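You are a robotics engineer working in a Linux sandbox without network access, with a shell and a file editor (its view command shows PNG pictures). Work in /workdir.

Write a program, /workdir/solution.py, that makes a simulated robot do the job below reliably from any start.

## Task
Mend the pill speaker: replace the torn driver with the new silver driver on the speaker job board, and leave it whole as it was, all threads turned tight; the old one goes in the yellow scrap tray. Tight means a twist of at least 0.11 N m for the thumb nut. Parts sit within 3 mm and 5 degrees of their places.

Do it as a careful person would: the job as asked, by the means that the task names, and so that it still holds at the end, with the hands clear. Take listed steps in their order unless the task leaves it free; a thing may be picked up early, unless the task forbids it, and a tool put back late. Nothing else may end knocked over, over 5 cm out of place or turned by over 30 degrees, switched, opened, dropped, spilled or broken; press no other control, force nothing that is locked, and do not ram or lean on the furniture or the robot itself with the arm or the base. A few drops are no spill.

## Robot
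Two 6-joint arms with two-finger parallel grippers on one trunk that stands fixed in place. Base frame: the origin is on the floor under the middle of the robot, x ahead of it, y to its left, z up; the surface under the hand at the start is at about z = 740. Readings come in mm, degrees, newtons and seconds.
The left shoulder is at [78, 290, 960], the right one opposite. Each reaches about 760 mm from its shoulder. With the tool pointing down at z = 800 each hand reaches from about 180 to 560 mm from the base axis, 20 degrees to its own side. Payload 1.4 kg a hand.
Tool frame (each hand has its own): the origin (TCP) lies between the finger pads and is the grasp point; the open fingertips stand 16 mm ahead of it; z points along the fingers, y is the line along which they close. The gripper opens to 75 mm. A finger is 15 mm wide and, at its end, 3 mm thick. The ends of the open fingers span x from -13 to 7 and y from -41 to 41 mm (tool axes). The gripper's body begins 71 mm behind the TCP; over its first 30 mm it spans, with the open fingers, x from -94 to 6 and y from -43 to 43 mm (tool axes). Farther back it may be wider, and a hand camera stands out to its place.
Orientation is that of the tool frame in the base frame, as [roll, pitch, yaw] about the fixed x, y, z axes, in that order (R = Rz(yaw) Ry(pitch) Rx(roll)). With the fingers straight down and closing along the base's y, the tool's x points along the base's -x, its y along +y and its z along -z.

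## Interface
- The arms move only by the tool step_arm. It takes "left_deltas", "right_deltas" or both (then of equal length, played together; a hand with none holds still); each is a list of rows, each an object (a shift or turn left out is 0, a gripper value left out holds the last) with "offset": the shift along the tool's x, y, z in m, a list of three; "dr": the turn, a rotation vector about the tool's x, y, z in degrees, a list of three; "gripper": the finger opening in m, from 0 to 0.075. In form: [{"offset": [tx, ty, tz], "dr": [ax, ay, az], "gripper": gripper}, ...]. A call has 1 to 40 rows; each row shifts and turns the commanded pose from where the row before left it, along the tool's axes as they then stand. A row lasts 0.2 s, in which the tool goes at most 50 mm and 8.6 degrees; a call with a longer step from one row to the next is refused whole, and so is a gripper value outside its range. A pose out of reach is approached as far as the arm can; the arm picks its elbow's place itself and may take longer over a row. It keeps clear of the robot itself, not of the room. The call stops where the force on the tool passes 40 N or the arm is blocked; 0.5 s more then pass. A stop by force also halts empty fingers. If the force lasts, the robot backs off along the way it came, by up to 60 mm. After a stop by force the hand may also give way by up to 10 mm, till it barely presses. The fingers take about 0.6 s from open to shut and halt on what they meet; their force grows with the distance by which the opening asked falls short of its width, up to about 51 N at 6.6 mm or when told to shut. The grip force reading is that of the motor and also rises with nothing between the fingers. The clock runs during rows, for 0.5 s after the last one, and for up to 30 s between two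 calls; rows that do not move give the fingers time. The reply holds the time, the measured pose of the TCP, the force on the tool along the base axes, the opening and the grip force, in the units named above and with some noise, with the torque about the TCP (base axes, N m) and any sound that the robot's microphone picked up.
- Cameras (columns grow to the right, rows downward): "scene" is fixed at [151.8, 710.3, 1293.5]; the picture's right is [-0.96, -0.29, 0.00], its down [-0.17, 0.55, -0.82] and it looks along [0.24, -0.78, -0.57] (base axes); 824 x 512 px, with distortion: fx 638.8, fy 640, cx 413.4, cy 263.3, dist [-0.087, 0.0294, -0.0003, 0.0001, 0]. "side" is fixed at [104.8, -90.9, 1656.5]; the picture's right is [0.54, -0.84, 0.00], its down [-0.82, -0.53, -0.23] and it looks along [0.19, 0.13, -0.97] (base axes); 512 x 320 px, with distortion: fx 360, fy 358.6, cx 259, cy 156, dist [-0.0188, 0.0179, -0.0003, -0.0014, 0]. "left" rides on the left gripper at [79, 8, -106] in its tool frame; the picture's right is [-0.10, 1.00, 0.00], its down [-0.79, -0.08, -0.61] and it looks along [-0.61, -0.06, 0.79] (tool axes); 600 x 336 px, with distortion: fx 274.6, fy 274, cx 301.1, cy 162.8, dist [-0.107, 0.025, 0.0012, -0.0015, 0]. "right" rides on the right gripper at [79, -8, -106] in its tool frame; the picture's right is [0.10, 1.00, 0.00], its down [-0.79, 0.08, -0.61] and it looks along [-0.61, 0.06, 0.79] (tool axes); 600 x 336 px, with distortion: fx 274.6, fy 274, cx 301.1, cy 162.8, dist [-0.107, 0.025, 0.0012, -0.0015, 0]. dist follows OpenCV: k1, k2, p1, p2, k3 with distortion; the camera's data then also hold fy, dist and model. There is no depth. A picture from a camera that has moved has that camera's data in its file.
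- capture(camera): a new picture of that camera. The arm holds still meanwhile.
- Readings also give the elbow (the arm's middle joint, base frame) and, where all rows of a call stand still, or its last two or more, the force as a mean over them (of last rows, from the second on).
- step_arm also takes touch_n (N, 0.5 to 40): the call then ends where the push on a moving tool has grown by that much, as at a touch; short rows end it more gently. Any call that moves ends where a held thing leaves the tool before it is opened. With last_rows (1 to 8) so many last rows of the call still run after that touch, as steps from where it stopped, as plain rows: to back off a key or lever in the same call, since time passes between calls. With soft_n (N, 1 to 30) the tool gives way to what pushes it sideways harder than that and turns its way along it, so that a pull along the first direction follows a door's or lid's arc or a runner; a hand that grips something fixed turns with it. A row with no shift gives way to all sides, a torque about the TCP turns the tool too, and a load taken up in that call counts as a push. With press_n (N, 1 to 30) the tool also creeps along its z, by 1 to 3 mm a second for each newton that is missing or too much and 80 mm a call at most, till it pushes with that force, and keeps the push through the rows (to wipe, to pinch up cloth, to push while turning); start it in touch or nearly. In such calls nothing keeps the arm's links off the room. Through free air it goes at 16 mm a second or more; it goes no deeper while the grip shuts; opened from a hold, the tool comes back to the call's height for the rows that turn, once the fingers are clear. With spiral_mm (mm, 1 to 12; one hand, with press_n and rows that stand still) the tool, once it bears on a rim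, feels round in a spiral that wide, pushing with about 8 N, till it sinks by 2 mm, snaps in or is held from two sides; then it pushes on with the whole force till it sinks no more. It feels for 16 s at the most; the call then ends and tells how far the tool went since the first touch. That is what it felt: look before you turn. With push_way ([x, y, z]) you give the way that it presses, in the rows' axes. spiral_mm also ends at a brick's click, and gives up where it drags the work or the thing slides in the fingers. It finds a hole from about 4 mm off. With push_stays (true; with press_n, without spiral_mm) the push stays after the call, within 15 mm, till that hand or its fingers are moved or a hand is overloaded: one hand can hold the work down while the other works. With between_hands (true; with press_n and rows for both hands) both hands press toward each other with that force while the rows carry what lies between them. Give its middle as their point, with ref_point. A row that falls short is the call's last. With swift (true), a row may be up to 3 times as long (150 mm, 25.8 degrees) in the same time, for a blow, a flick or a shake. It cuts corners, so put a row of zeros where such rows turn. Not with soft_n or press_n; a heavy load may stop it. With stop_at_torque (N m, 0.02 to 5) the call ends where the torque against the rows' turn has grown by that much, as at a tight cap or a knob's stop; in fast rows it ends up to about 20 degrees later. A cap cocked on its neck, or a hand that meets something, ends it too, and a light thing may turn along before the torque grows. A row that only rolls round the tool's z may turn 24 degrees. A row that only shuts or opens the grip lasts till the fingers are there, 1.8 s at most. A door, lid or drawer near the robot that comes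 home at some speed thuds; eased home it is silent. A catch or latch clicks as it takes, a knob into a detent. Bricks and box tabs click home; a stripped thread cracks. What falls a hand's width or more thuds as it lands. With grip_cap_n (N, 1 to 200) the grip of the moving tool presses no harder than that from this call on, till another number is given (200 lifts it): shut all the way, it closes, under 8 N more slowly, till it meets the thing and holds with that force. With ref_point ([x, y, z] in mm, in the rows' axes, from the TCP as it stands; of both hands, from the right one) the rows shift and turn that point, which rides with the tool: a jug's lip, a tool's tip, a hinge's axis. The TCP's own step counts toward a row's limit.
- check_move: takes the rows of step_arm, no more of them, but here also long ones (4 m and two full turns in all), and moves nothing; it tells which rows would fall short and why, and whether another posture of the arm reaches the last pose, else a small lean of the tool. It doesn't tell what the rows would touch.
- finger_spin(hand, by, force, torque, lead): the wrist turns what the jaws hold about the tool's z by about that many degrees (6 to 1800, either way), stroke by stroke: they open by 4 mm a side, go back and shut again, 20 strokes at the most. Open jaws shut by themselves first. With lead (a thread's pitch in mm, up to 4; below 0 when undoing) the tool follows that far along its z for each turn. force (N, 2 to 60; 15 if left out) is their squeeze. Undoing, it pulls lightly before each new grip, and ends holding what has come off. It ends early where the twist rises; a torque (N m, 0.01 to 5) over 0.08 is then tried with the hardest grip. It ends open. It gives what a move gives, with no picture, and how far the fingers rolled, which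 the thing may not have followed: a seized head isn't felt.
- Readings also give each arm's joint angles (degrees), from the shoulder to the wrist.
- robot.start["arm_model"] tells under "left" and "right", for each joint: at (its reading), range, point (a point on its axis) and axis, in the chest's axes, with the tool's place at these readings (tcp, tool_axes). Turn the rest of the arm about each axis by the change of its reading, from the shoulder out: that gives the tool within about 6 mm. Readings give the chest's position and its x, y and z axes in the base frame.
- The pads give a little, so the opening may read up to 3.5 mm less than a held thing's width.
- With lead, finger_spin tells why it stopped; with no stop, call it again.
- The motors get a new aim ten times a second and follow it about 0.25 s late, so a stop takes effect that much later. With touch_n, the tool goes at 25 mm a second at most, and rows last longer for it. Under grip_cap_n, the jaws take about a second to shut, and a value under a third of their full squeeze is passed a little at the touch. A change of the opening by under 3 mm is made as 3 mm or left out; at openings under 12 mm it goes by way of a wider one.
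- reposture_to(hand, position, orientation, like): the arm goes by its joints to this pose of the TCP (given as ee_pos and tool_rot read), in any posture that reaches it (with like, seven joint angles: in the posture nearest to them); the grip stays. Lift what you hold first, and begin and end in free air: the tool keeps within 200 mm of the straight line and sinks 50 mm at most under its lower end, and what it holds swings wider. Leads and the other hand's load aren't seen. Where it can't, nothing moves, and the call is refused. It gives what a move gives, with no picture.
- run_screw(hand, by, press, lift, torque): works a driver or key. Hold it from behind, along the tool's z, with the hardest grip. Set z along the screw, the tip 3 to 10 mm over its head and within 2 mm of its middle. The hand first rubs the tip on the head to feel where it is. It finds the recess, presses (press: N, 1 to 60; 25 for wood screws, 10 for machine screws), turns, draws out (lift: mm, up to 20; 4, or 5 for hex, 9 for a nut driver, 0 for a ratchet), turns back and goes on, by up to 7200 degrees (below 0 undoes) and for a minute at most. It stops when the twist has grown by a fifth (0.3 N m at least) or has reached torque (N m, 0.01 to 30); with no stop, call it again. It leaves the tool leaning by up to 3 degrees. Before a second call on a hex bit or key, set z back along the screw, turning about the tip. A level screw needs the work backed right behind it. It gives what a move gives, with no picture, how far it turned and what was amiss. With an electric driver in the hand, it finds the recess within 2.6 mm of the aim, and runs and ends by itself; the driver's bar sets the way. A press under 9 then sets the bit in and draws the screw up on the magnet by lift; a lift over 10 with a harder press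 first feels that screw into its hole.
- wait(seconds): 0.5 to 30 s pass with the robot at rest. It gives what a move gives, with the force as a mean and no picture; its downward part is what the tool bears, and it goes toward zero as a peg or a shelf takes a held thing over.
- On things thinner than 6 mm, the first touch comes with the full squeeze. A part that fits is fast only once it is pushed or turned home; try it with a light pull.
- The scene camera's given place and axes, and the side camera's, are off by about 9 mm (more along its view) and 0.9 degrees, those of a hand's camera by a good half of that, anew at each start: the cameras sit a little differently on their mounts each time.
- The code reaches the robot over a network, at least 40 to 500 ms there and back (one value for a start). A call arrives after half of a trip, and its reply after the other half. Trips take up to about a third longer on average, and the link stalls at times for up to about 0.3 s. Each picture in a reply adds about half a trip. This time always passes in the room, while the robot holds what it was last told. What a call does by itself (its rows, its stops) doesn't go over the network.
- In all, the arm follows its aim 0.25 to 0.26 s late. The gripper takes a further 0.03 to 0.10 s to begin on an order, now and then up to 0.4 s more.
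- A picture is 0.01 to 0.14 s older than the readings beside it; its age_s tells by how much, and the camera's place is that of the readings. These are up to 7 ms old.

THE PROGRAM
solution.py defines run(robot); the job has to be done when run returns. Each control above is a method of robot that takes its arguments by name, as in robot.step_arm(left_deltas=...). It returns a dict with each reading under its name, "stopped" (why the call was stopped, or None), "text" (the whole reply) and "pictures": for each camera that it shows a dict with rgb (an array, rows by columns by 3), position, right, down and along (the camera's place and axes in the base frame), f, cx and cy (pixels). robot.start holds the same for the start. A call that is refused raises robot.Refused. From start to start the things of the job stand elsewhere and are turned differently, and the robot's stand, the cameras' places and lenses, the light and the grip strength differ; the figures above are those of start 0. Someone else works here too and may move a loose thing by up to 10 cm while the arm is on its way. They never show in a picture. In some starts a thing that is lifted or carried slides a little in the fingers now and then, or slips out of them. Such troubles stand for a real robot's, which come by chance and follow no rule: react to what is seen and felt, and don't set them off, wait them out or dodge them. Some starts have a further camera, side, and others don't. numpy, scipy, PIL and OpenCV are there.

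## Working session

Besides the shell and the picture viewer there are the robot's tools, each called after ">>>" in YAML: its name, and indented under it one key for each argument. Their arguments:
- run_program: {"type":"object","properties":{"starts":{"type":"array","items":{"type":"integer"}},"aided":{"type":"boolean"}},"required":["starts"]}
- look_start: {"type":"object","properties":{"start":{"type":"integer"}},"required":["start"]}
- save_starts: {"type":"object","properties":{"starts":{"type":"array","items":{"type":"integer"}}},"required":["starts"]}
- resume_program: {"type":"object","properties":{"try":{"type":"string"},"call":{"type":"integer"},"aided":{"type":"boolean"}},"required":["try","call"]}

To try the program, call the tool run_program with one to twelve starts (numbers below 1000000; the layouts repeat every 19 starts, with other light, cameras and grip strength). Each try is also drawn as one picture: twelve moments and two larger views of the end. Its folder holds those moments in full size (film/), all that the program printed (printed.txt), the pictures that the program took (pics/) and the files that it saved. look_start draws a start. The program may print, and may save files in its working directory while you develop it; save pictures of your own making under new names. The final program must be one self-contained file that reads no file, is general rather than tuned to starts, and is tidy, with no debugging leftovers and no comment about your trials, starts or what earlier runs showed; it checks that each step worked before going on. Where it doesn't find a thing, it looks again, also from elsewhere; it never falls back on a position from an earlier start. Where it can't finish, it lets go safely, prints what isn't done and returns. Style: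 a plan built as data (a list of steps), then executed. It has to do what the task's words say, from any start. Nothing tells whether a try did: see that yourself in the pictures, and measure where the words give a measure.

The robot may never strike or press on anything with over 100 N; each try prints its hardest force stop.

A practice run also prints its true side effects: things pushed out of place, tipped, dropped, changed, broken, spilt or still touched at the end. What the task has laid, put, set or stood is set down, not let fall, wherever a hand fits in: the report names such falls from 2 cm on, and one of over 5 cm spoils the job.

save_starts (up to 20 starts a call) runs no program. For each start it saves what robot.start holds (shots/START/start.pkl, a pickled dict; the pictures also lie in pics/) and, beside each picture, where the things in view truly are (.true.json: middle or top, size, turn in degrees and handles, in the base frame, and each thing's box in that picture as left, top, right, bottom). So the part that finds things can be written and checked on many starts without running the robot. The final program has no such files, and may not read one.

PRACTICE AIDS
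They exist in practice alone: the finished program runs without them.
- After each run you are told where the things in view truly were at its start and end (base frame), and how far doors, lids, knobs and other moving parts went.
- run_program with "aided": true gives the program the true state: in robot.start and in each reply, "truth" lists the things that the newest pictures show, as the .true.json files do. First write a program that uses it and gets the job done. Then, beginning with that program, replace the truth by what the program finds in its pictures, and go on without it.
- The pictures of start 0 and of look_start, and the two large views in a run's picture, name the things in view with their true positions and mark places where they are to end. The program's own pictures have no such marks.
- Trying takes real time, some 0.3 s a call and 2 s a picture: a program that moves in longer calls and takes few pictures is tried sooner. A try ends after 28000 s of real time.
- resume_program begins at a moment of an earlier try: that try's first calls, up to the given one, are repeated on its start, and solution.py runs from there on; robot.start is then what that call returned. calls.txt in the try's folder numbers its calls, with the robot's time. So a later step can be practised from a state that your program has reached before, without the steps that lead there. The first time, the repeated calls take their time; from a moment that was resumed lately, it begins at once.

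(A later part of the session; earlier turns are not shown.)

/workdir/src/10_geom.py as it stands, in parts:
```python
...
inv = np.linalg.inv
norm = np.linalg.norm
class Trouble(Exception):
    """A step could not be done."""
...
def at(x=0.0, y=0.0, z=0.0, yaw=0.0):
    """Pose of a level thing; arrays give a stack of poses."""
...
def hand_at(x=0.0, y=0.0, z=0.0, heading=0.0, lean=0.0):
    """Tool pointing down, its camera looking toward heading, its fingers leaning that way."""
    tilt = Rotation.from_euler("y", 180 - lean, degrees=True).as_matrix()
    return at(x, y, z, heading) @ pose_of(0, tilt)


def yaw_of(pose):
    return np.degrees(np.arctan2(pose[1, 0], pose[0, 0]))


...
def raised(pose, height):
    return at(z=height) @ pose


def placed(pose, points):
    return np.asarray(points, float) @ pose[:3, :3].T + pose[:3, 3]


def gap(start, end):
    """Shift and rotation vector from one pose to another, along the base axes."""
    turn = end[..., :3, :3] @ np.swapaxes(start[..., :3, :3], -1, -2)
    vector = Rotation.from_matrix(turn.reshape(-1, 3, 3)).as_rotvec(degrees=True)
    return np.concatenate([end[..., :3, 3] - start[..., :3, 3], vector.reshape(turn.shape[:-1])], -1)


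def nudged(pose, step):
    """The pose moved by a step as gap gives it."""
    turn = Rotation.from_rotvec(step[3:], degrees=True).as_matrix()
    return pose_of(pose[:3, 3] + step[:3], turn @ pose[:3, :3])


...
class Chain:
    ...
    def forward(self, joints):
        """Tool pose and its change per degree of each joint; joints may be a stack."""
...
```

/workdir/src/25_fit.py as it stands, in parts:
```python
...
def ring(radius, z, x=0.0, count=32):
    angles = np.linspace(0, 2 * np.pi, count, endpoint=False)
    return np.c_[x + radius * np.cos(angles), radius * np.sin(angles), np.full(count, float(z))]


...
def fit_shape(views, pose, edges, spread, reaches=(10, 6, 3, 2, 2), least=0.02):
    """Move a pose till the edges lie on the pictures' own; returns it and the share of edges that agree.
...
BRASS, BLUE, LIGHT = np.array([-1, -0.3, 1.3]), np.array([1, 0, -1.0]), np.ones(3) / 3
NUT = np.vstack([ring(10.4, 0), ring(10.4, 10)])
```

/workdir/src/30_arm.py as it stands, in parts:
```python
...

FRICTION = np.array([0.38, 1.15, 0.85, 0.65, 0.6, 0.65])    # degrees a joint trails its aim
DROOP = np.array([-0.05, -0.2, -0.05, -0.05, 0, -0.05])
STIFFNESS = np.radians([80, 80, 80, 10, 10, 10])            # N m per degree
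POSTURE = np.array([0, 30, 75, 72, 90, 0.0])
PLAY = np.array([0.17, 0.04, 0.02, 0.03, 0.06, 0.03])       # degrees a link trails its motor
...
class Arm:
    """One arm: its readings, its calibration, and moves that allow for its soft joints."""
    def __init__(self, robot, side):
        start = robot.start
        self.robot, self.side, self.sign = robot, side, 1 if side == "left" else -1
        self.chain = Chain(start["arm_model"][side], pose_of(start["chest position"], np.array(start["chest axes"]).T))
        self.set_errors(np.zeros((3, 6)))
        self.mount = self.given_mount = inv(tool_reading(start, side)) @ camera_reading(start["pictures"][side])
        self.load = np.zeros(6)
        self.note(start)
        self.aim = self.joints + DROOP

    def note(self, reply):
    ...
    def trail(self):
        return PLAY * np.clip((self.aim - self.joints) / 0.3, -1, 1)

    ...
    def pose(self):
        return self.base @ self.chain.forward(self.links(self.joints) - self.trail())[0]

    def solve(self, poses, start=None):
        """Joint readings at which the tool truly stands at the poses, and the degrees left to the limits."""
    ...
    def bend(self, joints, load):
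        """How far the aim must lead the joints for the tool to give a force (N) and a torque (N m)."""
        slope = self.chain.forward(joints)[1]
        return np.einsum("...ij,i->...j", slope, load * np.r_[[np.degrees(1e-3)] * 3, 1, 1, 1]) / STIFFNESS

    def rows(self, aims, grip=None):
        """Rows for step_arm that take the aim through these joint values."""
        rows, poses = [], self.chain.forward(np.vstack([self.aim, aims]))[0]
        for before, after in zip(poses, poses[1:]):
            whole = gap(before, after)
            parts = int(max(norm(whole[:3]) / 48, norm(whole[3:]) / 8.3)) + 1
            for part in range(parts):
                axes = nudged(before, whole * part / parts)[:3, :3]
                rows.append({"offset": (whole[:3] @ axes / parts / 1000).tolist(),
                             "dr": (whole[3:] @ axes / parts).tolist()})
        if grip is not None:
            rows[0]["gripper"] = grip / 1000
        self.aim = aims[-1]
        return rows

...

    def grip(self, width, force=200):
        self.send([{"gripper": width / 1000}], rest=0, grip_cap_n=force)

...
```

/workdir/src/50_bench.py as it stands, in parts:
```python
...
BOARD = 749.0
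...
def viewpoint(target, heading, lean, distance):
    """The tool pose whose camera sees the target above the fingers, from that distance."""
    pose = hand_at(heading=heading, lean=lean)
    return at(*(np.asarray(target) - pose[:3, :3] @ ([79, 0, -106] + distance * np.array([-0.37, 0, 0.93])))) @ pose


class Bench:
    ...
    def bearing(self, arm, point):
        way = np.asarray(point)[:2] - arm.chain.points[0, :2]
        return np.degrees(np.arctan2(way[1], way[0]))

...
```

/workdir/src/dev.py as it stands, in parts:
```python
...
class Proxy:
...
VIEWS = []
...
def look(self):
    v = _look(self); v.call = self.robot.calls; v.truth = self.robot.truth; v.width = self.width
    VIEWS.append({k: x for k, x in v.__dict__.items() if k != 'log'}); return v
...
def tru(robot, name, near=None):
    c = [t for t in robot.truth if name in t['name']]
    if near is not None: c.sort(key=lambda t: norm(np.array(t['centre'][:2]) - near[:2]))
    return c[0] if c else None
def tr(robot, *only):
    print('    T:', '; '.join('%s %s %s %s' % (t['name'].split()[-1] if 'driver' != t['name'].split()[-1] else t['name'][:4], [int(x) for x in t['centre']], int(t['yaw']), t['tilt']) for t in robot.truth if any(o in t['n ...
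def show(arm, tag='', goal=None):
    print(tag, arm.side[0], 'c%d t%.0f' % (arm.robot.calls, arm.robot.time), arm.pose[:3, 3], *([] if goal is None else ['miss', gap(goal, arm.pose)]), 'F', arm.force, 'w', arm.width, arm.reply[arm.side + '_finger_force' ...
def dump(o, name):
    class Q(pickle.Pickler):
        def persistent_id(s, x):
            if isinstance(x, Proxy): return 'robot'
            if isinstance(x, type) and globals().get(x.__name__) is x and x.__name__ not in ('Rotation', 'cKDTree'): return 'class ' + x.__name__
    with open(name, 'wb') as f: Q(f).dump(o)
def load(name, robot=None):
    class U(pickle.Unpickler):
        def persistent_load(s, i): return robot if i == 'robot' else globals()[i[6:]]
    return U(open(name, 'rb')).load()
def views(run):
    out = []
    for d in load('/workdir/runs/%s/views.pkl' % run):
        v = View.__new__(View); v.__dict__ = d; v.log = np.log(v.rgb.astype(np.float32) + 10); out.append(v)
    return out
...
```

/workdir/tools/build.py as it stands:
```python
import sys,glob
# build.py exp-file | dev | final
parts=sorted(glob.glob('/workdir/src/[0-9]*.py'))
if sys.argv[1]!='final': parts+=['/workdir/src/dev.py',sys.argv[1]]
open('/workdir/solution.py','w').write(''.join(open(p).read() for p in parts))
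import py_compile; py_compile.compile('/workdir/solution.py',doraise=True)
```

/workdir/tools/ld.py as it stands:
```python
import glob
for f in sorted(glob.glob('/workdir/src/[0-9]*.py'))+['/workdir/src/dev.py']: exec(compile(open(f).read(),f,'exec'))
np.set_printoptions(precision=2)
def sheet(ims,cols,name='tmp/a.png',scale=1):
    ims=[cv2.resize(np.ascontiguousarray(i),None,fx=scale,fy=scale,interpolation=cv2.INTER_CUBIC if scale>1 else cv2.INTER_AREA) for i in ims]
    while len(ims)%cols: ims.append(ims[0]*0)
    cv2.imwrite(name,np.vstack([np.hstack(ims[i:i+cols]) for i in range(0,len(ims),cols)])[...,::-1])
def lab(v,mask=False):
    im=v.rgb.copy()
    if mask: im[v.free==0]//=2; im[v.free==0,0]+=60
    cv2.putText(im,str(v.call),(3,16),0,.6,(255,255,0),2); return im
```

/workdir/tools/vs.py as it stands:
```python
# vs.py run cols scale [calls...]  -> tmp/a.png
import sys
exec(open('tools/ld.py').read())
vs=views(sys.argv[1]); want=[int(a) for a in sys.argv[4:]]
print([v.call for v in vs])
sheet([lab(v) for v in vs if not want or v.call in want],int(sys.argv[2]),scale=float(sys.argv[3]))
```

View /workdir/tmp/a.png

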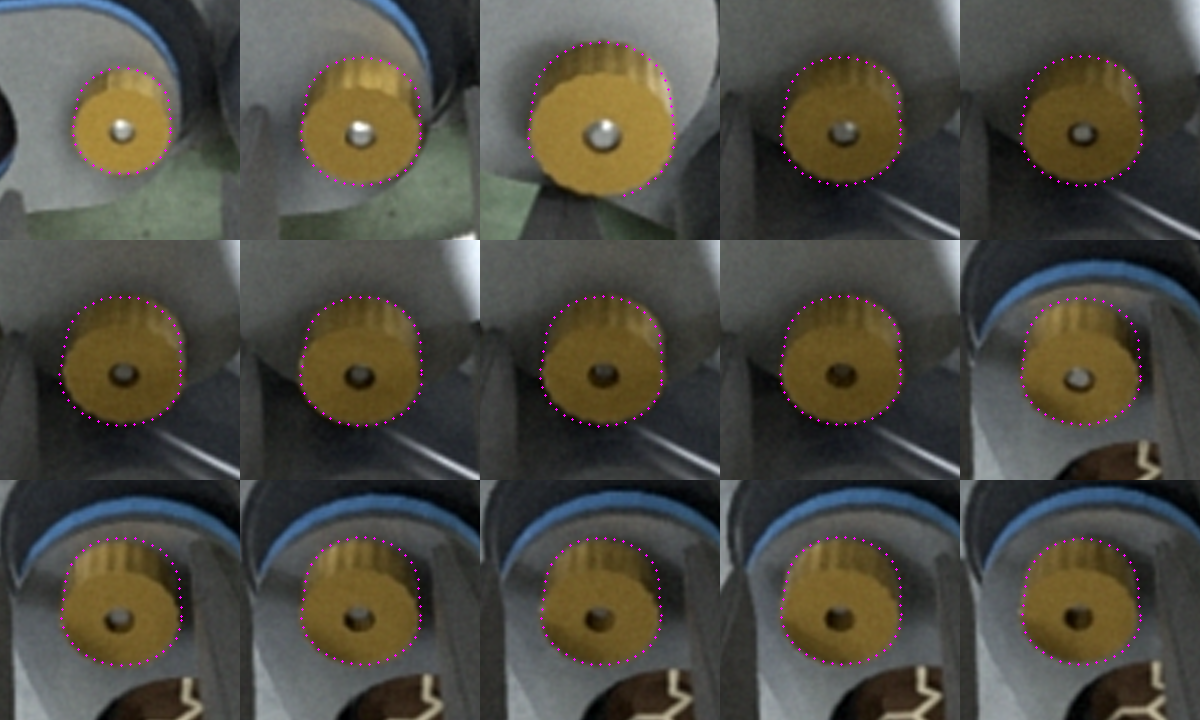

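```bash
cd /workdir && python - <<'EOF'
import re
p='src/30_arm.py'; s=open(p).read()
s=s.replace("""FRICTION = np.array([0.38, 1.15, 0.85, 0.65, 0.6, 0.65])    # degrees a joint trails its aim
DROOP = np.array([-0.05, -0.2, -0.05, -0.05, 0, -0.05])
""","""FRICTION = np.array([0.3, 0.85, 0.85, 0.6, 0.65, 0.55])     # degrees a joint trails its aim, as a rule
""")
s=s.replace("""        self.load = np.zeros(6)
        self.note(start)
        self.aim = self.joints + DROOP
""","""        self.load, self.droop, self.friction = np.zeros(6), np.zeros(6), FRICTION.copy()
        self.note(start)
        self.aim = self.joints
""")
old=s[s.index("    def rows(self, aims, grip=None):"):s.index("    def grip(self, width")]
new='''    def rows(self, aims, grip=None, swift=False):
        """Rows for step_arm that take the aim through these joint values."""
        rows, poses = [], self.chain.forward(np.vstack([self.aim, aims]))[0]
        for before, after in zip(poses, poses[1:]):
            whole = gap(before, after)
            parts = int(max(norm(whole[:3]) / 48, norm(whole[3:]) / 8.3) / (3 if swift else 1)) + 1
            for part in range(parts):
                axes = nudged(before, whole * part / parts)[:3, :3]
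                rows.append({"offset": (whole[:3] @ axes / parts / 1000).tolist(),
                             "dr": (whole[3:] @ axes / parts).tolist()})
        if grip is not None:
            rows[0]["gripper"] = grip / 1000
        self.aim = aims[-1]
        return rows

    def lead(self, poses):
        """Aims that take the tool through the poses, ahead of its friction and its load."""
        joints, room = self.solve(np.array(poses))
        if room[1:].min() < -60 or room[-1] < 0:
            raise Trouble(f"the {self.side} arm can't reach {poses[-1][:3, 3].round()}")
        way, ways, reached = np.clip((self.aim - self.joints - self.droop) / self.friction, -1, 1), [], joints[0]
        for target in joints[1:]:
            moves = abs(target - reached) > 0.04
            way, reached = np.where(moves, np.sign(target - reached), way), np.where(moves, target, reached)
            ways.append(way)
        self.way = np.where(abs(joints[-1] - joints[max(-3, -len(joints))]) > 0.4, way, 0)
        aims = joints + np.array(ways[:1] + ways) * (self.friction + PLAY) + self.droop + self.bend(joints, self.load)
        return np.clip(aims, self.chain.low + 0.5, self.chain.high - 0.5)

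    def path(self, goals, speed):
        """Aims along straight lines through the goals, at so many mm a row."""
        poses = [self.pose]
        for goal in goals:
            start, whole = poses[-1], gap(poses[-1], goal)
            count = int(max(norm(whole[:3]) / speed, norm(whole[3:]) / min(7, speed / 3))) + 1
            poses += [nudged(start, whole * (k + 1) / count) for k in range(count)]
        return self.lead(poses)

    def send(self, rows, rest=1, **options):
        rows = rows + [{"offset": [0, 0, 0]}] * rest
        for first in range(0, len(rows), 40):
            self.note(self.robot.step_arm(**{self.side + "_deltas": rows[first:first + 40]}, **options))
            if self.reply["stopped"]:
                break
        return self.reply

    def move(self, *goals, speed=35, grip=None, rest=1, free=True):
        """Go through the goals; in free air, learn from the end how far the joints trail."""
        self.send(self.rows(self.path(goals, speed), grip), rest)
        if free and rest and not self.reply["stopped"]:
            lag = self.aim - self.joints - self.bend(self.joints, self.load)
            surprise = np.clip(lag - self.droop - self.way * self.friction, -0.5, 0.5)
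            self.droop = self.droop + 0.12 * surprise * abs(self.way)
            self.friction = np.maximum(0.1, self.friction + 0.12 * surprise * self.way)

    def settle(self, goal, tolerance=0.5, tries=6):
        """Creep onto a pose close by, joint by joint through its friction."""
        target, last = self.solve(goal, self.joints)[0], np.zeros(6)
        for _ in range(tries):
            miss = gap(self.pose, goal)
            if norm(miss[:3]) < tolerance and norm(miss[3:]) < tolerance:
                break
            error = target - self.joints + self.trail()
            way = np.where(abs(error) > 0.06, np.sign(error), 0)
            fresh = target + self.droop + self.bend(target, self.load) + way * (self.friction + PLAY)
            aim = np.where(way == 0, self.aim, np.where(way == last, self.aim + error, fresh))
            last = np.where(way == 0, last, way)
            self.send(self.rows(np.array([(self.aim + aim) / 2, aim])))
        return gap(self.pose, goal)

    def pushing(self, joints, force):
        """Rows that make the tool, held at these joints, push upward with a force (downward below 0)."""
        aim = joints + self.droop + self.bend(joints, np.array([0, 0, force, 0, 0, 0.0]))
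        return self.rows(self.aim + np.outer([0.25, 0.5, 0.75, 1], aim - self.aim))

'''
s=s.replace(old,new); open(p,'w').write(s)
p='src/25_fit.py'; s=open(p).read(); s=s.replace('ring(10.4, 0), ring(10.4, 10)','ring(10.2, 0), ring(10.2, 10)'); open(p,'w').write(s)
EOF
cat >> src/dev.py <<'EOF'
MOVES = []
_send = Arm.send
def send(self, rows, rest=1, **o):
    q0 = self.joints; r = _send(self, rows, rest, **o)
    MOVES.append(dict(arm=self.side, call=self.robot.calls, q0=q0, q=self.joints, aim=self.aim, way=getattr(self, 'way', None), n=len(rows), rest=rest, o=o, F=self.force, M=r[self.side + '_moment'], w=self.width, f=r[self.side + '_finger_force'], stop=r['stopped'], pose=self.pose)); return r
Arm.send = send
def finish(): dump(VIEWS, 'views.pkl'); dump(MOVES, 'moves.pkl')
EOF
cat > exp/x9.py <<'EOF'
SWEEP = np.r_[0, np.cumsum([8, 16] + [22] * 8 + [16, 10, 5, 2.0])]
SWEEP = SWEEP / SWEEP[-1]
def sweep(arm, centre, first, last, rise=0, bias=np.zeros(3), grip=None):
    poses = [hand_at(*(centre + [0, 0, rise * k] + bias * k), first + (last - first) * k) for k in SWEEP]
    arm.send([{'gripper': grip / 1000}] + arm.rows(arm.lead(poses)[1:], swift=True), rest=0, swift=True)
def see_nut(arm, guess):
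    v = arm.look(); p, a = fit_shape([v], at(*guess), [(NUT, BRASS)], [10, 10, .01, 0, 0, 0], (14, 8, 4, 2, 2)); return p[:3, 3], a
def over_nut(b, arm, n, heading):
    top = hand_at(*(n + [0, 0, 18]), heading)
    arm.move(raised(arm.pose, max(0, 860 - arm.pose[2, 3])), raised(top, 50), speed=45, grip=36); n, a = see_nut(arm, n)
    top = hand_at(*(n + [0, 0, 18]), heading); arm.move(raised(top, 25), top, speed=10); n, a = see_nut(arm, n); print('over nut', n, a, gap(top, arm.pose))
    return n
def carry(b, arm, goal, clear):
    arm.move(raised(arm.pose, clear - arm.pose[2, 3]), speed=10); arm.move(raised(goal, clear - goal[2, 3]), speed=25); arm.move(raised(goal, 10), speed=12); arm.move(raised(goal, -2), speed=4, free=False); show(arm, 'put', goal)
EOF
cat > exp/e9.py <<'EOF'
exec(open('/workdir/exp/x9.py').read())
def run(robot):
    robot = Proxy(robot, 101); b = load('/workdir/runs/016_start0/atnut.pkl', robot); L, R = b.arms
    for a in b.arms: a.droop, a.friction = np.zeros(6), FRICTION.copy()
    try:
        S = b.speaker; W = 114; nuts = []
        for u, spot in ((93, (315, 175)), (-93, (305, 125))):
            n = placed(S, [u, 0, 45]); h = b.bearing(L, n)
            n = over_nut(b, L, n, h - W); bias = np.zeros(3); free = False
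            for k in range(24):
                c = n + [0, 0, 18]
                sweep(L, c, h - W, h + W, 0.5, grip=17); m1 = gap(hand_at(*c, h + W), L.pose); w = L.width; f = L.reply['left_finger_force']; lag = L.aim[5] - L.joints[5]
                n[2] = min(n[2] + 0.48, 804)
                if u < 0 and k >= 11:
                    z = L.pose[2, 3]; here = L.pose; L.move(raised(here, 9), speed=5, free=False); L.look()
                    dz = tru(robot, 'nut', n)['centre'][2] - tru(robot, 'plate')['centre'][2]; print('   lift', '%.1f' % (L.pose[2, 3] - z), L.force, dz, tru(robot, 'plate')['tilt'], tru(robot, 'nut', n)['centre'])
                    if L.pose[2, 3] - z > 5 and tru(robot, 'plate')['tilt'] < 1: free = True; break
                    L.move(here, speed=5, free=False)
                c = n + [0, 0, 18]
                sweep(L, c, h + W, h - W, bias=bias, grip=36); n, a = see_nut(L, n); e = L.pose[:3, 3] - n - [0, 0, 18]; bias = np.clip(bias - 0.6 * e, -6, 6)
                t = tru(robot, 'nut', n)
                print(k, 'c%d t%.0f' % (robot.calls, robot.time), m1[:3], e, '%.2f' % a, w, f, '%.1f' % lag, t['centre'], t['yaw'], t['tilt'])
                if t['tilt'] > 25 or t['centre'][2] < 795 or w < 10: break
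                if k == 20: L.grip(17); free = True; break
            if free:
                off = L.pose[2, 3] - n[2]; goal = hand_at(*spot, BOARD + off, b.bearing(L, spot))
                L.move(raised(L.pose, 20), speed=6, free=False); L.look(); tr(robot, 'nut', 'housing')
                carry(b, L, goal, 845); L.look(); L.grip(40); L.move(raised(goal, 50), speed=15); L.look(); tr(robot, 'nut', 'housing')
            nuts.append(n)
        d = nuts[0] - nuts[1]; b.speaker = S = at(*(nuts[0] + nuts[1])[:2] / 2, BOARD, np.degrees(np.arctan2(d[1], d[0]))); print('S', S[:3, 3], yaw_of(S), norm(d[:2]))
        for heading, lean in ((-90, 10), (180, 15)):
            L.move(raised(L.pose, 30), viewpoint(placed(S, [0, 0, 45]), yaw_of(S) + heading, lean, 190), grip=75); L.look()
        dump(b, 'nonuts.pkl'); print('checkpoint', robot.calls)
        g = S @ hand_at(0, 0, 48, 180)
        L.move(raised(g, 30), speed=20); L.look(); L.move(g, speed=10); show(L, 'plate', g); L.look(); L.grip(0, 30); show(L, 'plate', g); L.look()
        here = L.pose
        for dz in (8, 16, 30):
            L.move(raised(here, dz), speed=4, free=False); show(L, 'up', here); L.look(); tr(robot, 'plate', 'gasket', 'housing')
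        robot.capture(camera='scene')
        goal = raised(at(235, 225, BOARD, 90) @ inv(S) @ here, -36); carry(b, L, goal, 835); L.look(); L.grip(70); L.move(raised(goal, 50), speed=15); L.look(); tr(robot, 'plate', 'gasket', 'housing')
        for heading, lean in ((-90, 10), (180, 15)):
            L.move(raised(L.pose, 30), viewpoint(placed(S, [0, 0, 35]), yaw_of(S) + heading, lean, 190), grip=75); L.look()
        g = S @ hand_at(48, 0, 43, 180)
        L.move(raised(g, 35), speed=20, grip=66); L.look(); L.move(g, speed=10); show(L, 'driver', g); L.look(); L.grip(0, 30); show(L, 'driver', g); L.look()
        here = L.pose
        for dz in (10, 20, 40):
            L.move(raised(here, dz), speed=4, free=False); show(L, 'up', here); L.look(); tr(robot, 'torn', 'housing')
        robot.capture(camera='scene')
        goal = hand_at(294, -117, here[2, 3] - 9, -32 - 30); carry(b, L, goal, 845); L.look(); L.grip(62); L.move(raised(goal, 50), speed=15); L.look(); tr(robot, 'torn', 'tray')
        for u, heading, lean, dist in ((0, -90, 10, 190), (48, 180, 15, 170), (48, -90, 0, 150), (48, -90, 30, 170)):
            L.move(raised(L.pose, 30), viewpoint(placed(S, [u, 0, 25]), yaw_of(S) + heading, lean, dist), grip=75); L.look()
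        dump(b, 'empty.pkl'); print('checkpoint', robot.calls, L.friction * 10, L.droop * 10)
    finally:
        finish()
EOF
python tools/build.py exp/e9.py
```

```text
(no output)
```

>>> resume_program:
  try: "016_start0"
  call: 101
  aided: true

```text
start 0: the program crashed; ended at 549 s after 171 calls; force stops 0; side effects: pill blown is still touched; picture: runs/019_start0/film.png
truly, at the start (base frame, mm): pill speaker housing middle [405.0, 91.0, 776.0], turned -109.0 degrees; silver driver middle [323.0, 259.0, 762.0], turned -83.0 degrees; pill speaker grille middle [405.0, 91.0, 790.0], turned -109.0 degrees; yellow scrap tray top [291.0, -118.0, 753.0], turned 148.0 degrees; scrap tray middle [291.0, -118.0, 759.0], turned -32.0 degrees; speaker job board middle [315.0, 46.0, 744.0], turned -89.0 degrees; parts rest middle [220.0, 44.0, 756.0], turned -89.0 degrees; solder reel middle [181.0, -340.0, 754.0], turned -85.0 degrees; speaker leaflet middle [612.0, 61.0, 873.0], turned -90.0 degrees; solder reel middle [181.0, -426.0, 754.0], turned -94.0 degrees; wooden caddy middle [421.0, -430.0, 762.0], turned -90.0 degrees
truly, at the end (base frame, mm): pill speaker housing middle [414.0, 103.0, 776.0], turned -111.0 degrees; silver driver middle [323.0, 259.0, 762.0], turned -83.0 degrees; silver driver middle [397.0, 58.0, 775.0], turned -111.0 degrees; driver gasket middle [222.0, 227.0, 751.0], turned -89.0 degrees; clamp plate middle [222.0, 227.0, 760.0], turned -89.0 degrees; thumb nut middle [222.0, 319.0, 763.0], turned -89.0 degrees; thumb nut middle [298.0, 125.0, 754.0], turned -150.0 degrees; pill speaker grille middle [408.0, 299.0, 768.0], turned -45.0 degrees; torn driver middle [430.0, 148.0, 826.0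], turned -112.0 degrees; yellow scrap tray top [291.0, -118.0, 753.0], turned 148.0 degrees; speaker job board middle [315.0, 46.0, 744.0], turned -89.0 degrees; speaker leaflet middle [612.0, 61.0, 873.0], turned -90.0 degrees; scrap tray middle [291.0, -118.0, 759.0], turned -32.0 degrees; parts rest middle [220.0, 44.0, 756.0], turned -89.0 degrees; blue cloth middle [597.0, 384.0, 762.0], its own corners [[616.0, 322.0, 741.0], [536.0, 291.0, 758.0], [568.0, 447.0, 741.0], [738.0, 339.0, 760.0]], 19% lying open; solder reel middle [181.0, -340.0, 754.0], turned -85.0 degrees
  1.5  3.7  0.5  0.9  0. ] F [-0.5  0.  -4.1] w 49.6 30.4
    T: housing [413, 103, 776] -110 0; gasket [412, 104, 791] -110 1; plate [412, 104, 800] -110 1
up l c242 t509 [418.3 105.5 810.4] miss [-0.4  0.4 12.7  0.1  0.3  0. ] F [ 2.7 -1.4 -3.1] w 49.6 30.2
    T: housing [413, 103, 776] -110 0; gasket [414, 103, 800] -110 1; plate [414, 103, 809] -110 1
up l c244 t511 [415.3 106.7 822. ] miss [-3.4  1.6 24.4  0.6  1.2  0.1] F [ 0.7  0.8 -4.4] w 49.6 30.2
    T: housing [413, 103, 776] -110 0; gasket [411, 104, 812] -110 2; plate [411, 104, 821] -110 2
put l c250 t521 [229.2 229.1 764.9] miss [-3.9  4.6  3.3  0.8  0.5  0.2] F [-3.4  0.7 13.3] w 49.6 29.5
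    T: housing [413, 103, 776] -110 0; gasket [222, 227, 751] -89 0; plate [222, 227, 760] -89 0
driver l c261 t537 [439.  149.3 793.2] miss [ 1.2 -0.4  1.2  0.1 -0.1 -0.8] F [-0.5  0.3  1.9] w 65.6 0.0
driver l c263 t539 [437.5 149.6 791.4] miss [-0.3 -0.1 -0.6  0.4  0.2 -0.9] F [-1.1  0.9  1.9] w 45.2 29.8
up l c265 t541 [435.8 150.9 796.4] miss [-1.8  1.2  5.   0.4  1.   0. ] F [ 1.1  0.3 -3.3] w 45.2 29.8
    T: housing [414, 103, 776] -111 0; torn [431, 148, 780] -111 1
up l c267 t544 [435.9 151.1 807.3] miss [-1.6  1.4 15.9  0.6  1.   0.1] F [ 0.7 -1.2 -3.1] w 45.2 29.5
    T: housing [414, 103, 776] -111 0; torn [430, 148, 791] -111 1
up l c269 t546 [435.9 150.  827.6] miss [-1.6  0.4 36.2  0.7  0.9 -0.2] F [ 0.2 -0.3 -2.8] w 45.2 29.9
    T: housing [414, 103, 776] -111 0; torn [431, 148, 811] -112 1
Traceback (most recent call last):
  File "solution.py", line 809, in run
    goal = hand_at(294, -117, here[2, 3] - 9, -32 - 30); carry(b, L, goal, 845); L.look(); L.grip(62); L.move(raised(goal, 50), speed=15); L.look(); tr(robot, 'torn', 'tray')
                                                         ~~~~~^^^^^^^^^^^^^^^^^
  File "<string>", line 14, in carry
  File "solution.py", line 527, in move
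    self.send(self.rows(self.path(goals, speed), grip), rest)
                        ~~~~~~~~~^^^^^^^^^^^^^^
  File "solution.py", line 515, in path
    return self.lead(poses)
           ~~~~~~~~~^^^^^^^
  File "solution.py", line 498, in lead
    raise Trouble(f"the {self.side} arm can't reach {poses[-1][:3, 3].round()}")
<run_path>.Trouble: the left arm can't reach [ 294. -117.  845.]
```

```bash
cd /workdir; cat $(ls -d runs/* | tail -1)/printed.txt | head -50
```

```text
over nut [441.4 181.7 794. ] 0.7906976744186046 [-1.1  0.9 -1.2  0.2  0.3 -0.2]
0 c108 t186 [-0.9  1.7 -1.3] [-1.5  2.6 -3.4] 0.58 19.0 15.2 1.8 [435.0, 181.0, 799.0] 111.0 0
1 c111 t195 [-1.3 -1.1 -2.6] [-0.3  1.  -3.4] 0.70 19.0 14.5 1.2 [435.0, 182.0, 800.0] -28.0 0
2 c114 t203 [-1.8 -0.5 -2.4] [-0.7 -1.7 -1.5] 0.74 19.0 16.7 1.8 [434.0, 184.0, 800.0] -162.0 0
3 c117 t212 [-1.8  1.4 -0.7] [-1.   0.3 -0.9] 0.88 18.9 17.0 1.7 [433.0, 184.0, 801.0] 65.0 0
4 c120 t220 [-1.1  0.3 -0.3] [-0.5  1.3 -0.5] 0.93 19.0 14.7 1.8 [433.0, 184.0, 801.0] -69.0 0
5 c123 t228 [-1.2 -1.5  0.4] [-0.7 -0.6  0.9] 0.91 19.0 14.6 1.4 [432.0, 184.0, 802.0] 156.0 0
6 c126 t236 [-1.4  0.5  1.2] [-0.  -1.4  0.2] 0.93 18.9 14.4 1.9 [432.0, 185.0, 802.0] 21.0 0
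7 c129 t245 [-1.1  0.2  0.7] [ 0.2  1.3 -0.3] 0.90 18.9 14.6 1.7 [432.0, 185.0, 803.0] -112.0 0
8 c132 t254 [-1.1 -0.8  0.1] [-0.5 -0.5 -0.6] 0.91 19.0 15.3 1.9 [431.0, 185.0, 803.0] 113.0 0
9 c135 t262 [-1.3 -0.4  0.1] [ 0.  -0.5  0.3] 0.95 18.9 14.5 1.7 [431.0, 185.0, 804.0] -81.0 0
10 c138 t270 [-2.  -1.3  0.1] [-0.5 -1.2  0. ] 0.84 19.6 20.1 2.9 [430.0, 186.0, 804.0] -86.0 0
11 c141 t278 [-1.7  0.3  0. ] [-0.8 -1.2 -0.4] 0.65 20.1 20.1 1.5 [429.0, 186.0, 804.0] 83.0 0
12 c144 t287 [-2.2 -1.6 -0.7] [-0.3  0.9 -0.4] 0.63 19.7 20.3 1.8 [429.0, 186.0, 804.0] 84.0 0
13 c147 t295 [-2.1 -2.  -0.9] [ 0.9  0.3 -0.1] 0.62 19.7 20.5 1.8 [428.0, 187.0, 804.0] 85.0 0
   ! 148 step_arm stopped in row 10 (left hand): the held thing left the tool; the commanded pose is now the measured one None
14 c150 t304 [-13.8  -4.3   1.6] [-2.6  1.8  1.7] 0.60 16.0 0.0 0.0 [434.0, 187.0, 804.0] 81.0 0
   ! 151 step_arm stopped in row 9 (left hand): the held thing left the tool; the commanded pose is now the measured one None
15 c153 t311 [-12.2   3.9   3.7] [ 1.  -1.3  0.4] 0.53 15.5 0.0 0.0 [436.0, 187.0, 804.0] 85.0 0
   ! 154 step_arm stopped in row 10 (left hand): the held thing left the tool; the commanded pose is now the measured one None
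16 c156 t320 [-11.6  -3.1   0.8] [-4.7  2.9 -0.1] 0.63 16.0 0.3 0.0 [445.0, 187.0, 804.0] 76.0 0
17 c159 t328 [-3.3 -2.  -0.1] [ 5.1 -4.  -0.9] 0.60 18.9 13.8 2.4 [444.0, 188.0, 804.0] -64.0 0
18 c162 t336 [-1.9 -3.6 -1.4] [1.7 4.5 0.6] 0.50 18.9 13.9 2.5 [445.0, 188.0, 804.0] 157.0 0
19 c165 t344 [-2.4 -7.4  0.6] [ 1. -1. -0.] 0.49 18.9 10.6 2.5 [445.0, 188.0, 804.0] 25.0 0
20 c168 t353 [-2.7 -2.9 -0.7] [ 1.7 -0.1  1.4] 0.48 18.9 13.8 2.4 [445.0, 189.0, 804.0] -107.0 0
    T: housing [417, 100, 776] -108 0; nut [446, 188, 804] -107 0; nut [388, 12, 799] -108 0
put l c175 t366 [316.9 177.  766.6] miss [ 1.9  2.  -1.9 -0.  -0.3 -0.8] F [-1.3  2.1  2.7] w 16.8 0.1
    T: housing [417, 100, 776] -108 0; nut [446, 188, 804] -107 0; nut [388, 12, 799] -108 0
over nut [375.   11.7 794. ] 0.1111111111111111 [-1.1  1.4  0.3 -0.1 -0.6 -0.6]
0 c186 t387 [13.8 -9.5  7.2] [-3.5 -5.6 -3.6] 0.25 16.7 0.0 1.5 [376.0, 19.0, 799.0] -112.0 0
   ! 187 step_arm stopped in row 6 (left hand): the held thing left the tool; the commanded pose is now the measured one None
1 c189 t395 [ 5.2 -9.2  2.3] [-1.3  7.  -0.7] 0.58 16.8 0.1 0.0 [377.0, 18.0, 799.0] -112.0 0
2 c192 t403 [ 0.2 -0.9 -0. ] [ 0.6  2.  -1. ] 0.42 18.9 14.6 1.9 [379.0, 18.0, 799.0] 90.0 0
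3 c195 t411 [-0.6 -1.7 -0.5] [-0.1  0.3 -0.6] 0.51 19.0 14.9 1.8 [380.0, 17.0, 800.0] -49.0 0
4 c198 t420 [ 0.4 -1.8 -0.2] [-0.8  0.9 -0.5] 0.49 18.9 14.9 2.0 [381.0, 16.0, 800.0] 178.0 0
5 c201 t428 [ 0.2 -1.3  0.1] [-0.8  1.5  0.3] 0.63 18.9 15.0 2.0 [383.0, 15.0, 801.0] 44.0 0
6 c204 t436 [-2.2 -0.2  0.9] [ 2.6 -3.5 -0.1] 0.59 18.9 14.5 1.9 [382.0, 16.0, 801.0] -94.0 0
7 c207 t444 [-1.9 -0.7  0.4] [1.8 0.9 0.7] 0.67 19.0 14.6 2.0 [382.0, 16.0, 802.0] 131.0 0
8 c210 t453 [-2.4 -2.1  1.7] [1.8 0.3 0.5] 0.60 19.0 14.7 2.1 [381.0, 16.0, 802.0] -6.0 0
9 c213 t461 [-1.8 -1.9  1.1] [0.6 0.5 0.1] 0.62 19.0 14.3 2.0 [381.0, 16.0, 803.0] -143.0 0
10 c216 t469 [-1.4 -0.6  0.9] [-2.  -0.7 -1.3] 0.58 18.9 16.8 2.1 [381.0, 16.0, 803.0] 84.0 0
   lift 5.1 [ 0.2  0.3 -2.5] 13.0 0 [379.0, 17.0, 809.0]
    T: housing [413, 103, 776] -110 0; nut [445, 190, 804] -110 0; nut [377, 17, 824] -43 4
put l c225 t488 [303.7 125.6 770.8] miss [-1.3  0.6 -0.4  0.4  0.4 -0.2] F [-0.3 -0.4  1.7] w 18.9 14.7
    T: housing [413, 103, 776] -110 0; nut [445, 190, 804] -110 0; nut [298, 125, 754] -150 0
S [420.6 104.9 749. ] 68.96836270136724 187.9339281055643
checkpoint 233
plate l c236 t502 [419.6 104.7 798.7] miss [-0.9 -0.2  1.7 -0.1  0.3  0.1] F [-0.3 -1.   2.6] w 75.0 0.1
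plate l c238 t505 [418.7 105.1 797.8] miss [-1.9  0.2  0.8 -0.   0.5  0.3] F [-0.2 -0.1  2.5] w 49.6 29.5
up l c240 t507 [416.6 106.6 801.3] miss [-2.1  1.5  3.7  0.5  0.9  0. ] F [-0.5  0.  -4.1] w 49.6 30.4
```

```bash
cd /workdir
for d in runs/008_*; do echo $d $(stat -c %y $d/solution.py | cut -c12-19) $(stat -c %y $(ls $d/pics/*.png | head -1) | cut -c12-19) $(stat -c %y $d/printed.txt | cut -c12-19)  $(stat -c %y $d/film.png | cut -c12-19); done; python tools/vs.py 019_start0 3 0.9 218 220 231 233 235 239 241 245 251 254 256 258
```

```text
runs/008_start0 20:50:47 00:00:00 20:50:48 00:00:00
runs/008_start1 20:50:44 00:00:00 20:50:45 00:00:00
runs/008_start11 20:50:24 00:00:00 20:50:24 00:00:00
runs/008_start14 20:50:24 00:00:00 20:50:24 00:00:00
runs/008_start2 20:50:22 00:00:00 20:50:22 00:00:00
runs/008_start5 20:50:24 00:00:00 20:50:24 00:00:00
runs/008_start7 20:50:47 00:00:00 20:50:48 00:00:00
runs/008_start9 20:50:46 00:00:00 20:50:47 00:00:00
[103, 105, 108, 111, 114, 117, 120, 123, 126, 129, 132, 135, 138, 141, 144, 147, 150, 153, 156, 159, 162, 165, 168, 171, 176, 179, 181, 183, 186, 189, 192, 195, 198, 201, 204, 207, 210, 213, 216, 219, 221, 226, 229, 231, 233, 235, 237, 239, 241, 243, 245, 251, 254, 256, 258, 260, 262, 264, 266, 268, 270]
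```

View /workdir/tmp/a.png

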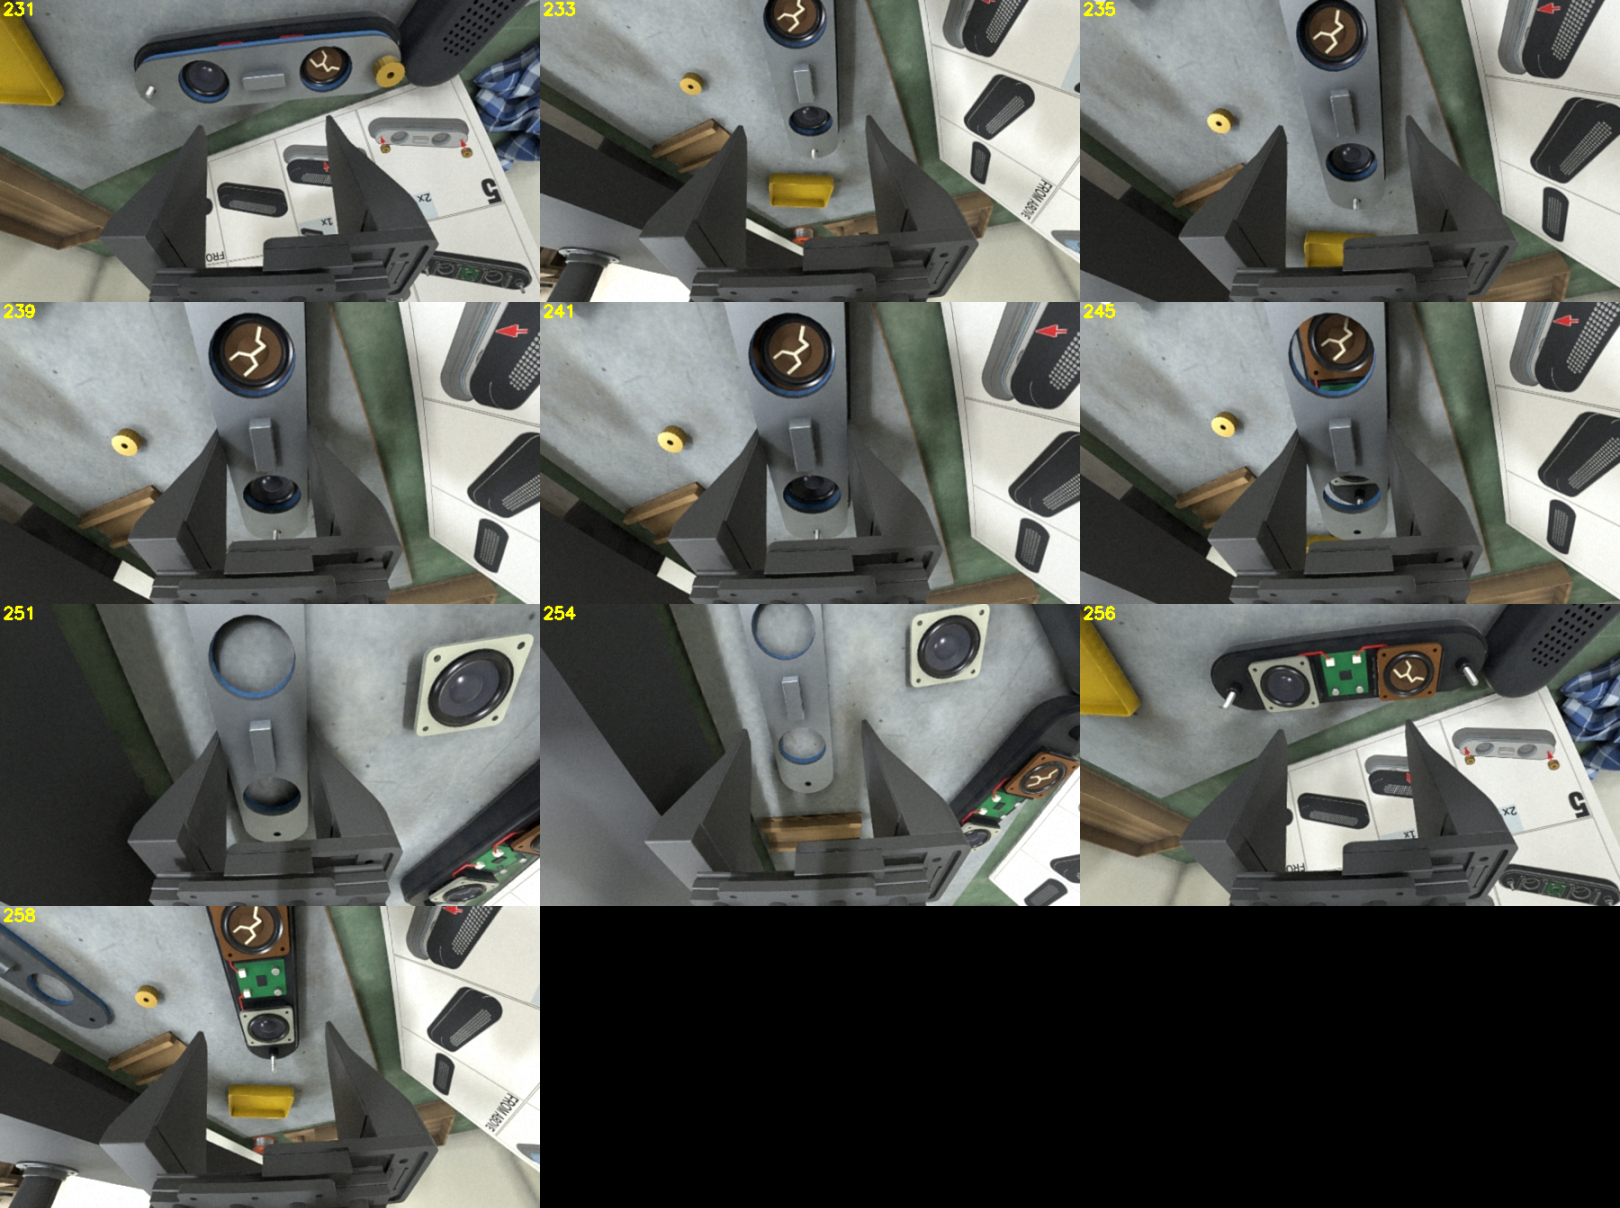

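```bash
cd /workdir; python - <<'EOF'
exec(open('tools/ld.py').read())
vs={v.call:v for v in views('019_start0')}
a=[lab(vs[c]) for c in (260,264,266,270)]
a.append(cv2.resize(vs[256].rgb[10:178,140:440],None,fx=2,fy=2,interpolation=cv2.INTER_CUBIC))
sc=cv2.imread(sorted(glob.glob('runs/019_start0/pics/*scene.png'))[-1])[...,::-1]
a.append(cv2.resize(sc[225:337,240:440],None,fx=3,fy=3,interpolation=cv2.INTER_CUBIC))
sheet(a,2,scale=1.3)
EOF
```

```text
(no output)
```

View /workdir/tmp/a.png

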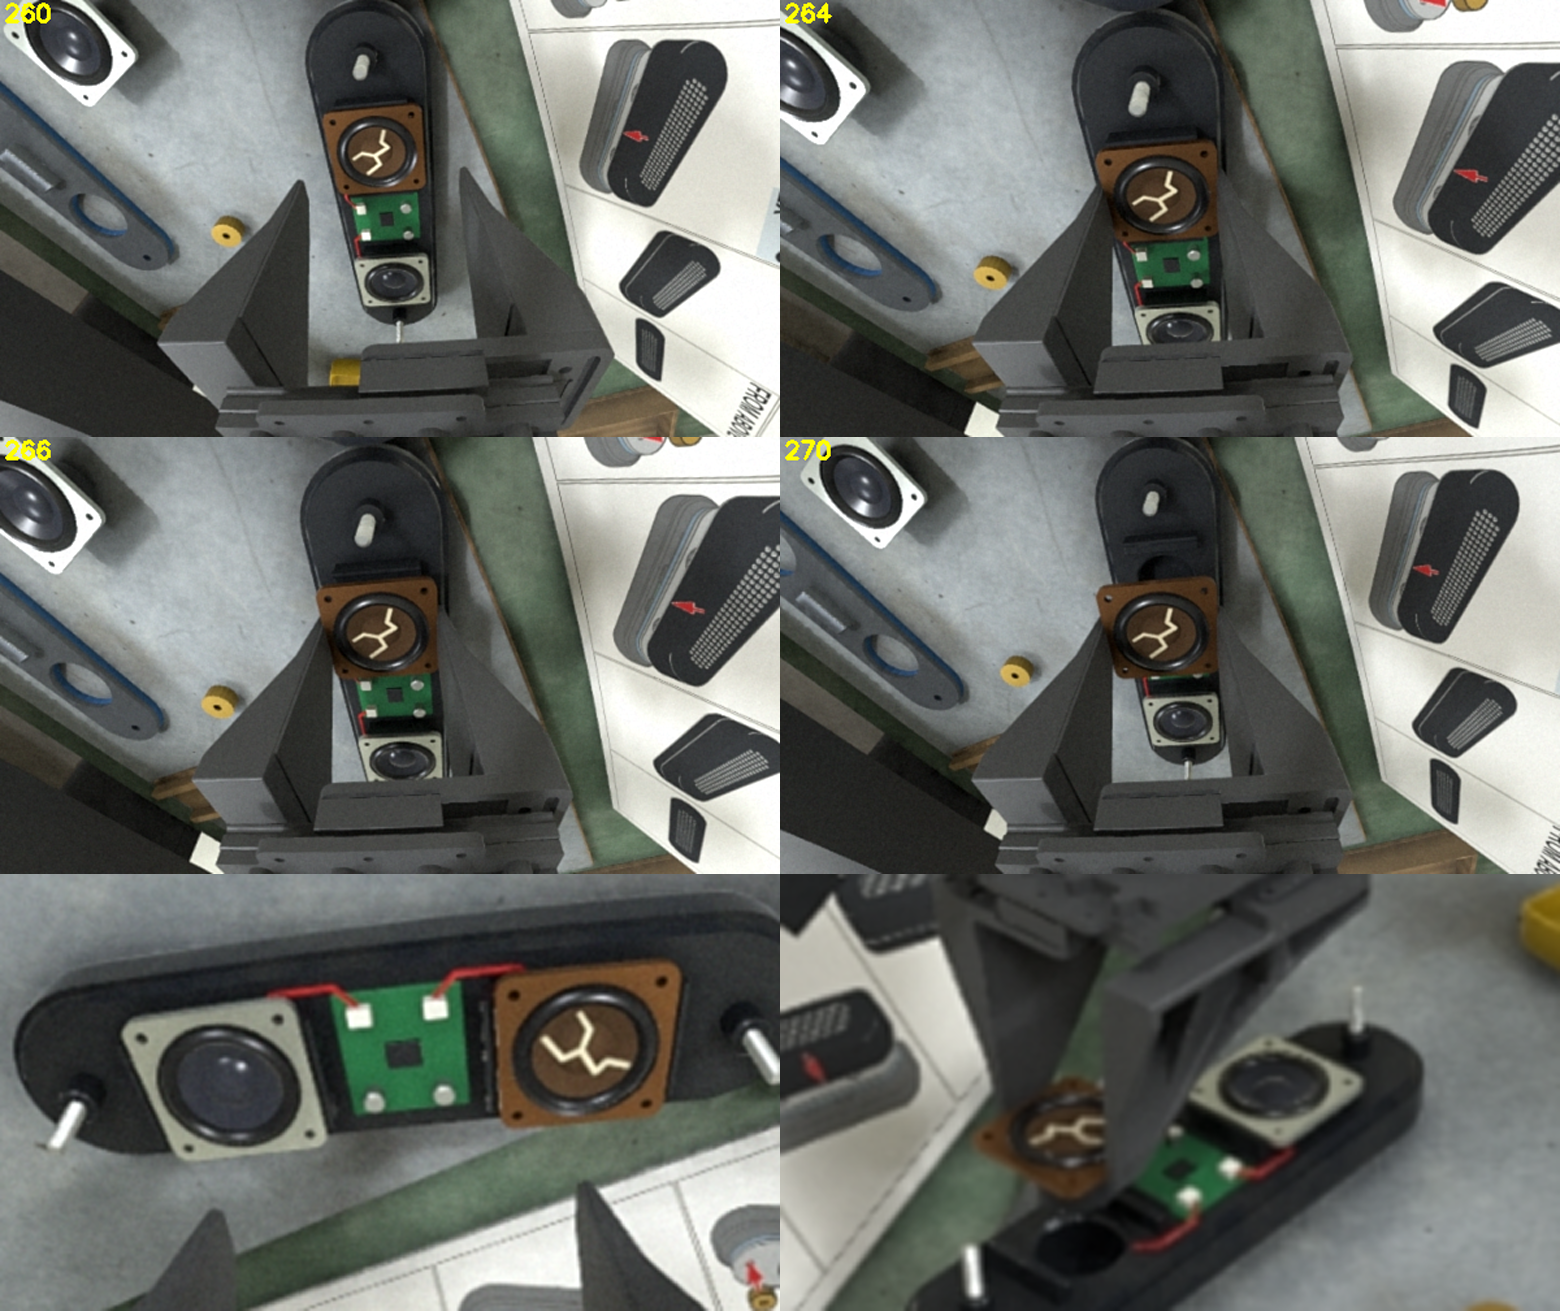

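```bash
cd /workdir; python - <<'EOF'
import cv2,numpy as np
ims=[]
for k in range(19):
    im=cv2.imread(f'shots/{k}/pics/000_scene.png'); im=cv2.resize(im,(412,256),interpolation=cv2.INTER_AREA); cv2.putText(im,str(k),(3,18),0,.7,(0,255,255),2); ims.append(im)
ims.append(ims[0]*0)
cv2.imwrite('tmp/a.png',np.vstack([np.hstack(ims[i:i+4]) for i in range(0,20,4)]))
EOF
```

```text
(no output)
```

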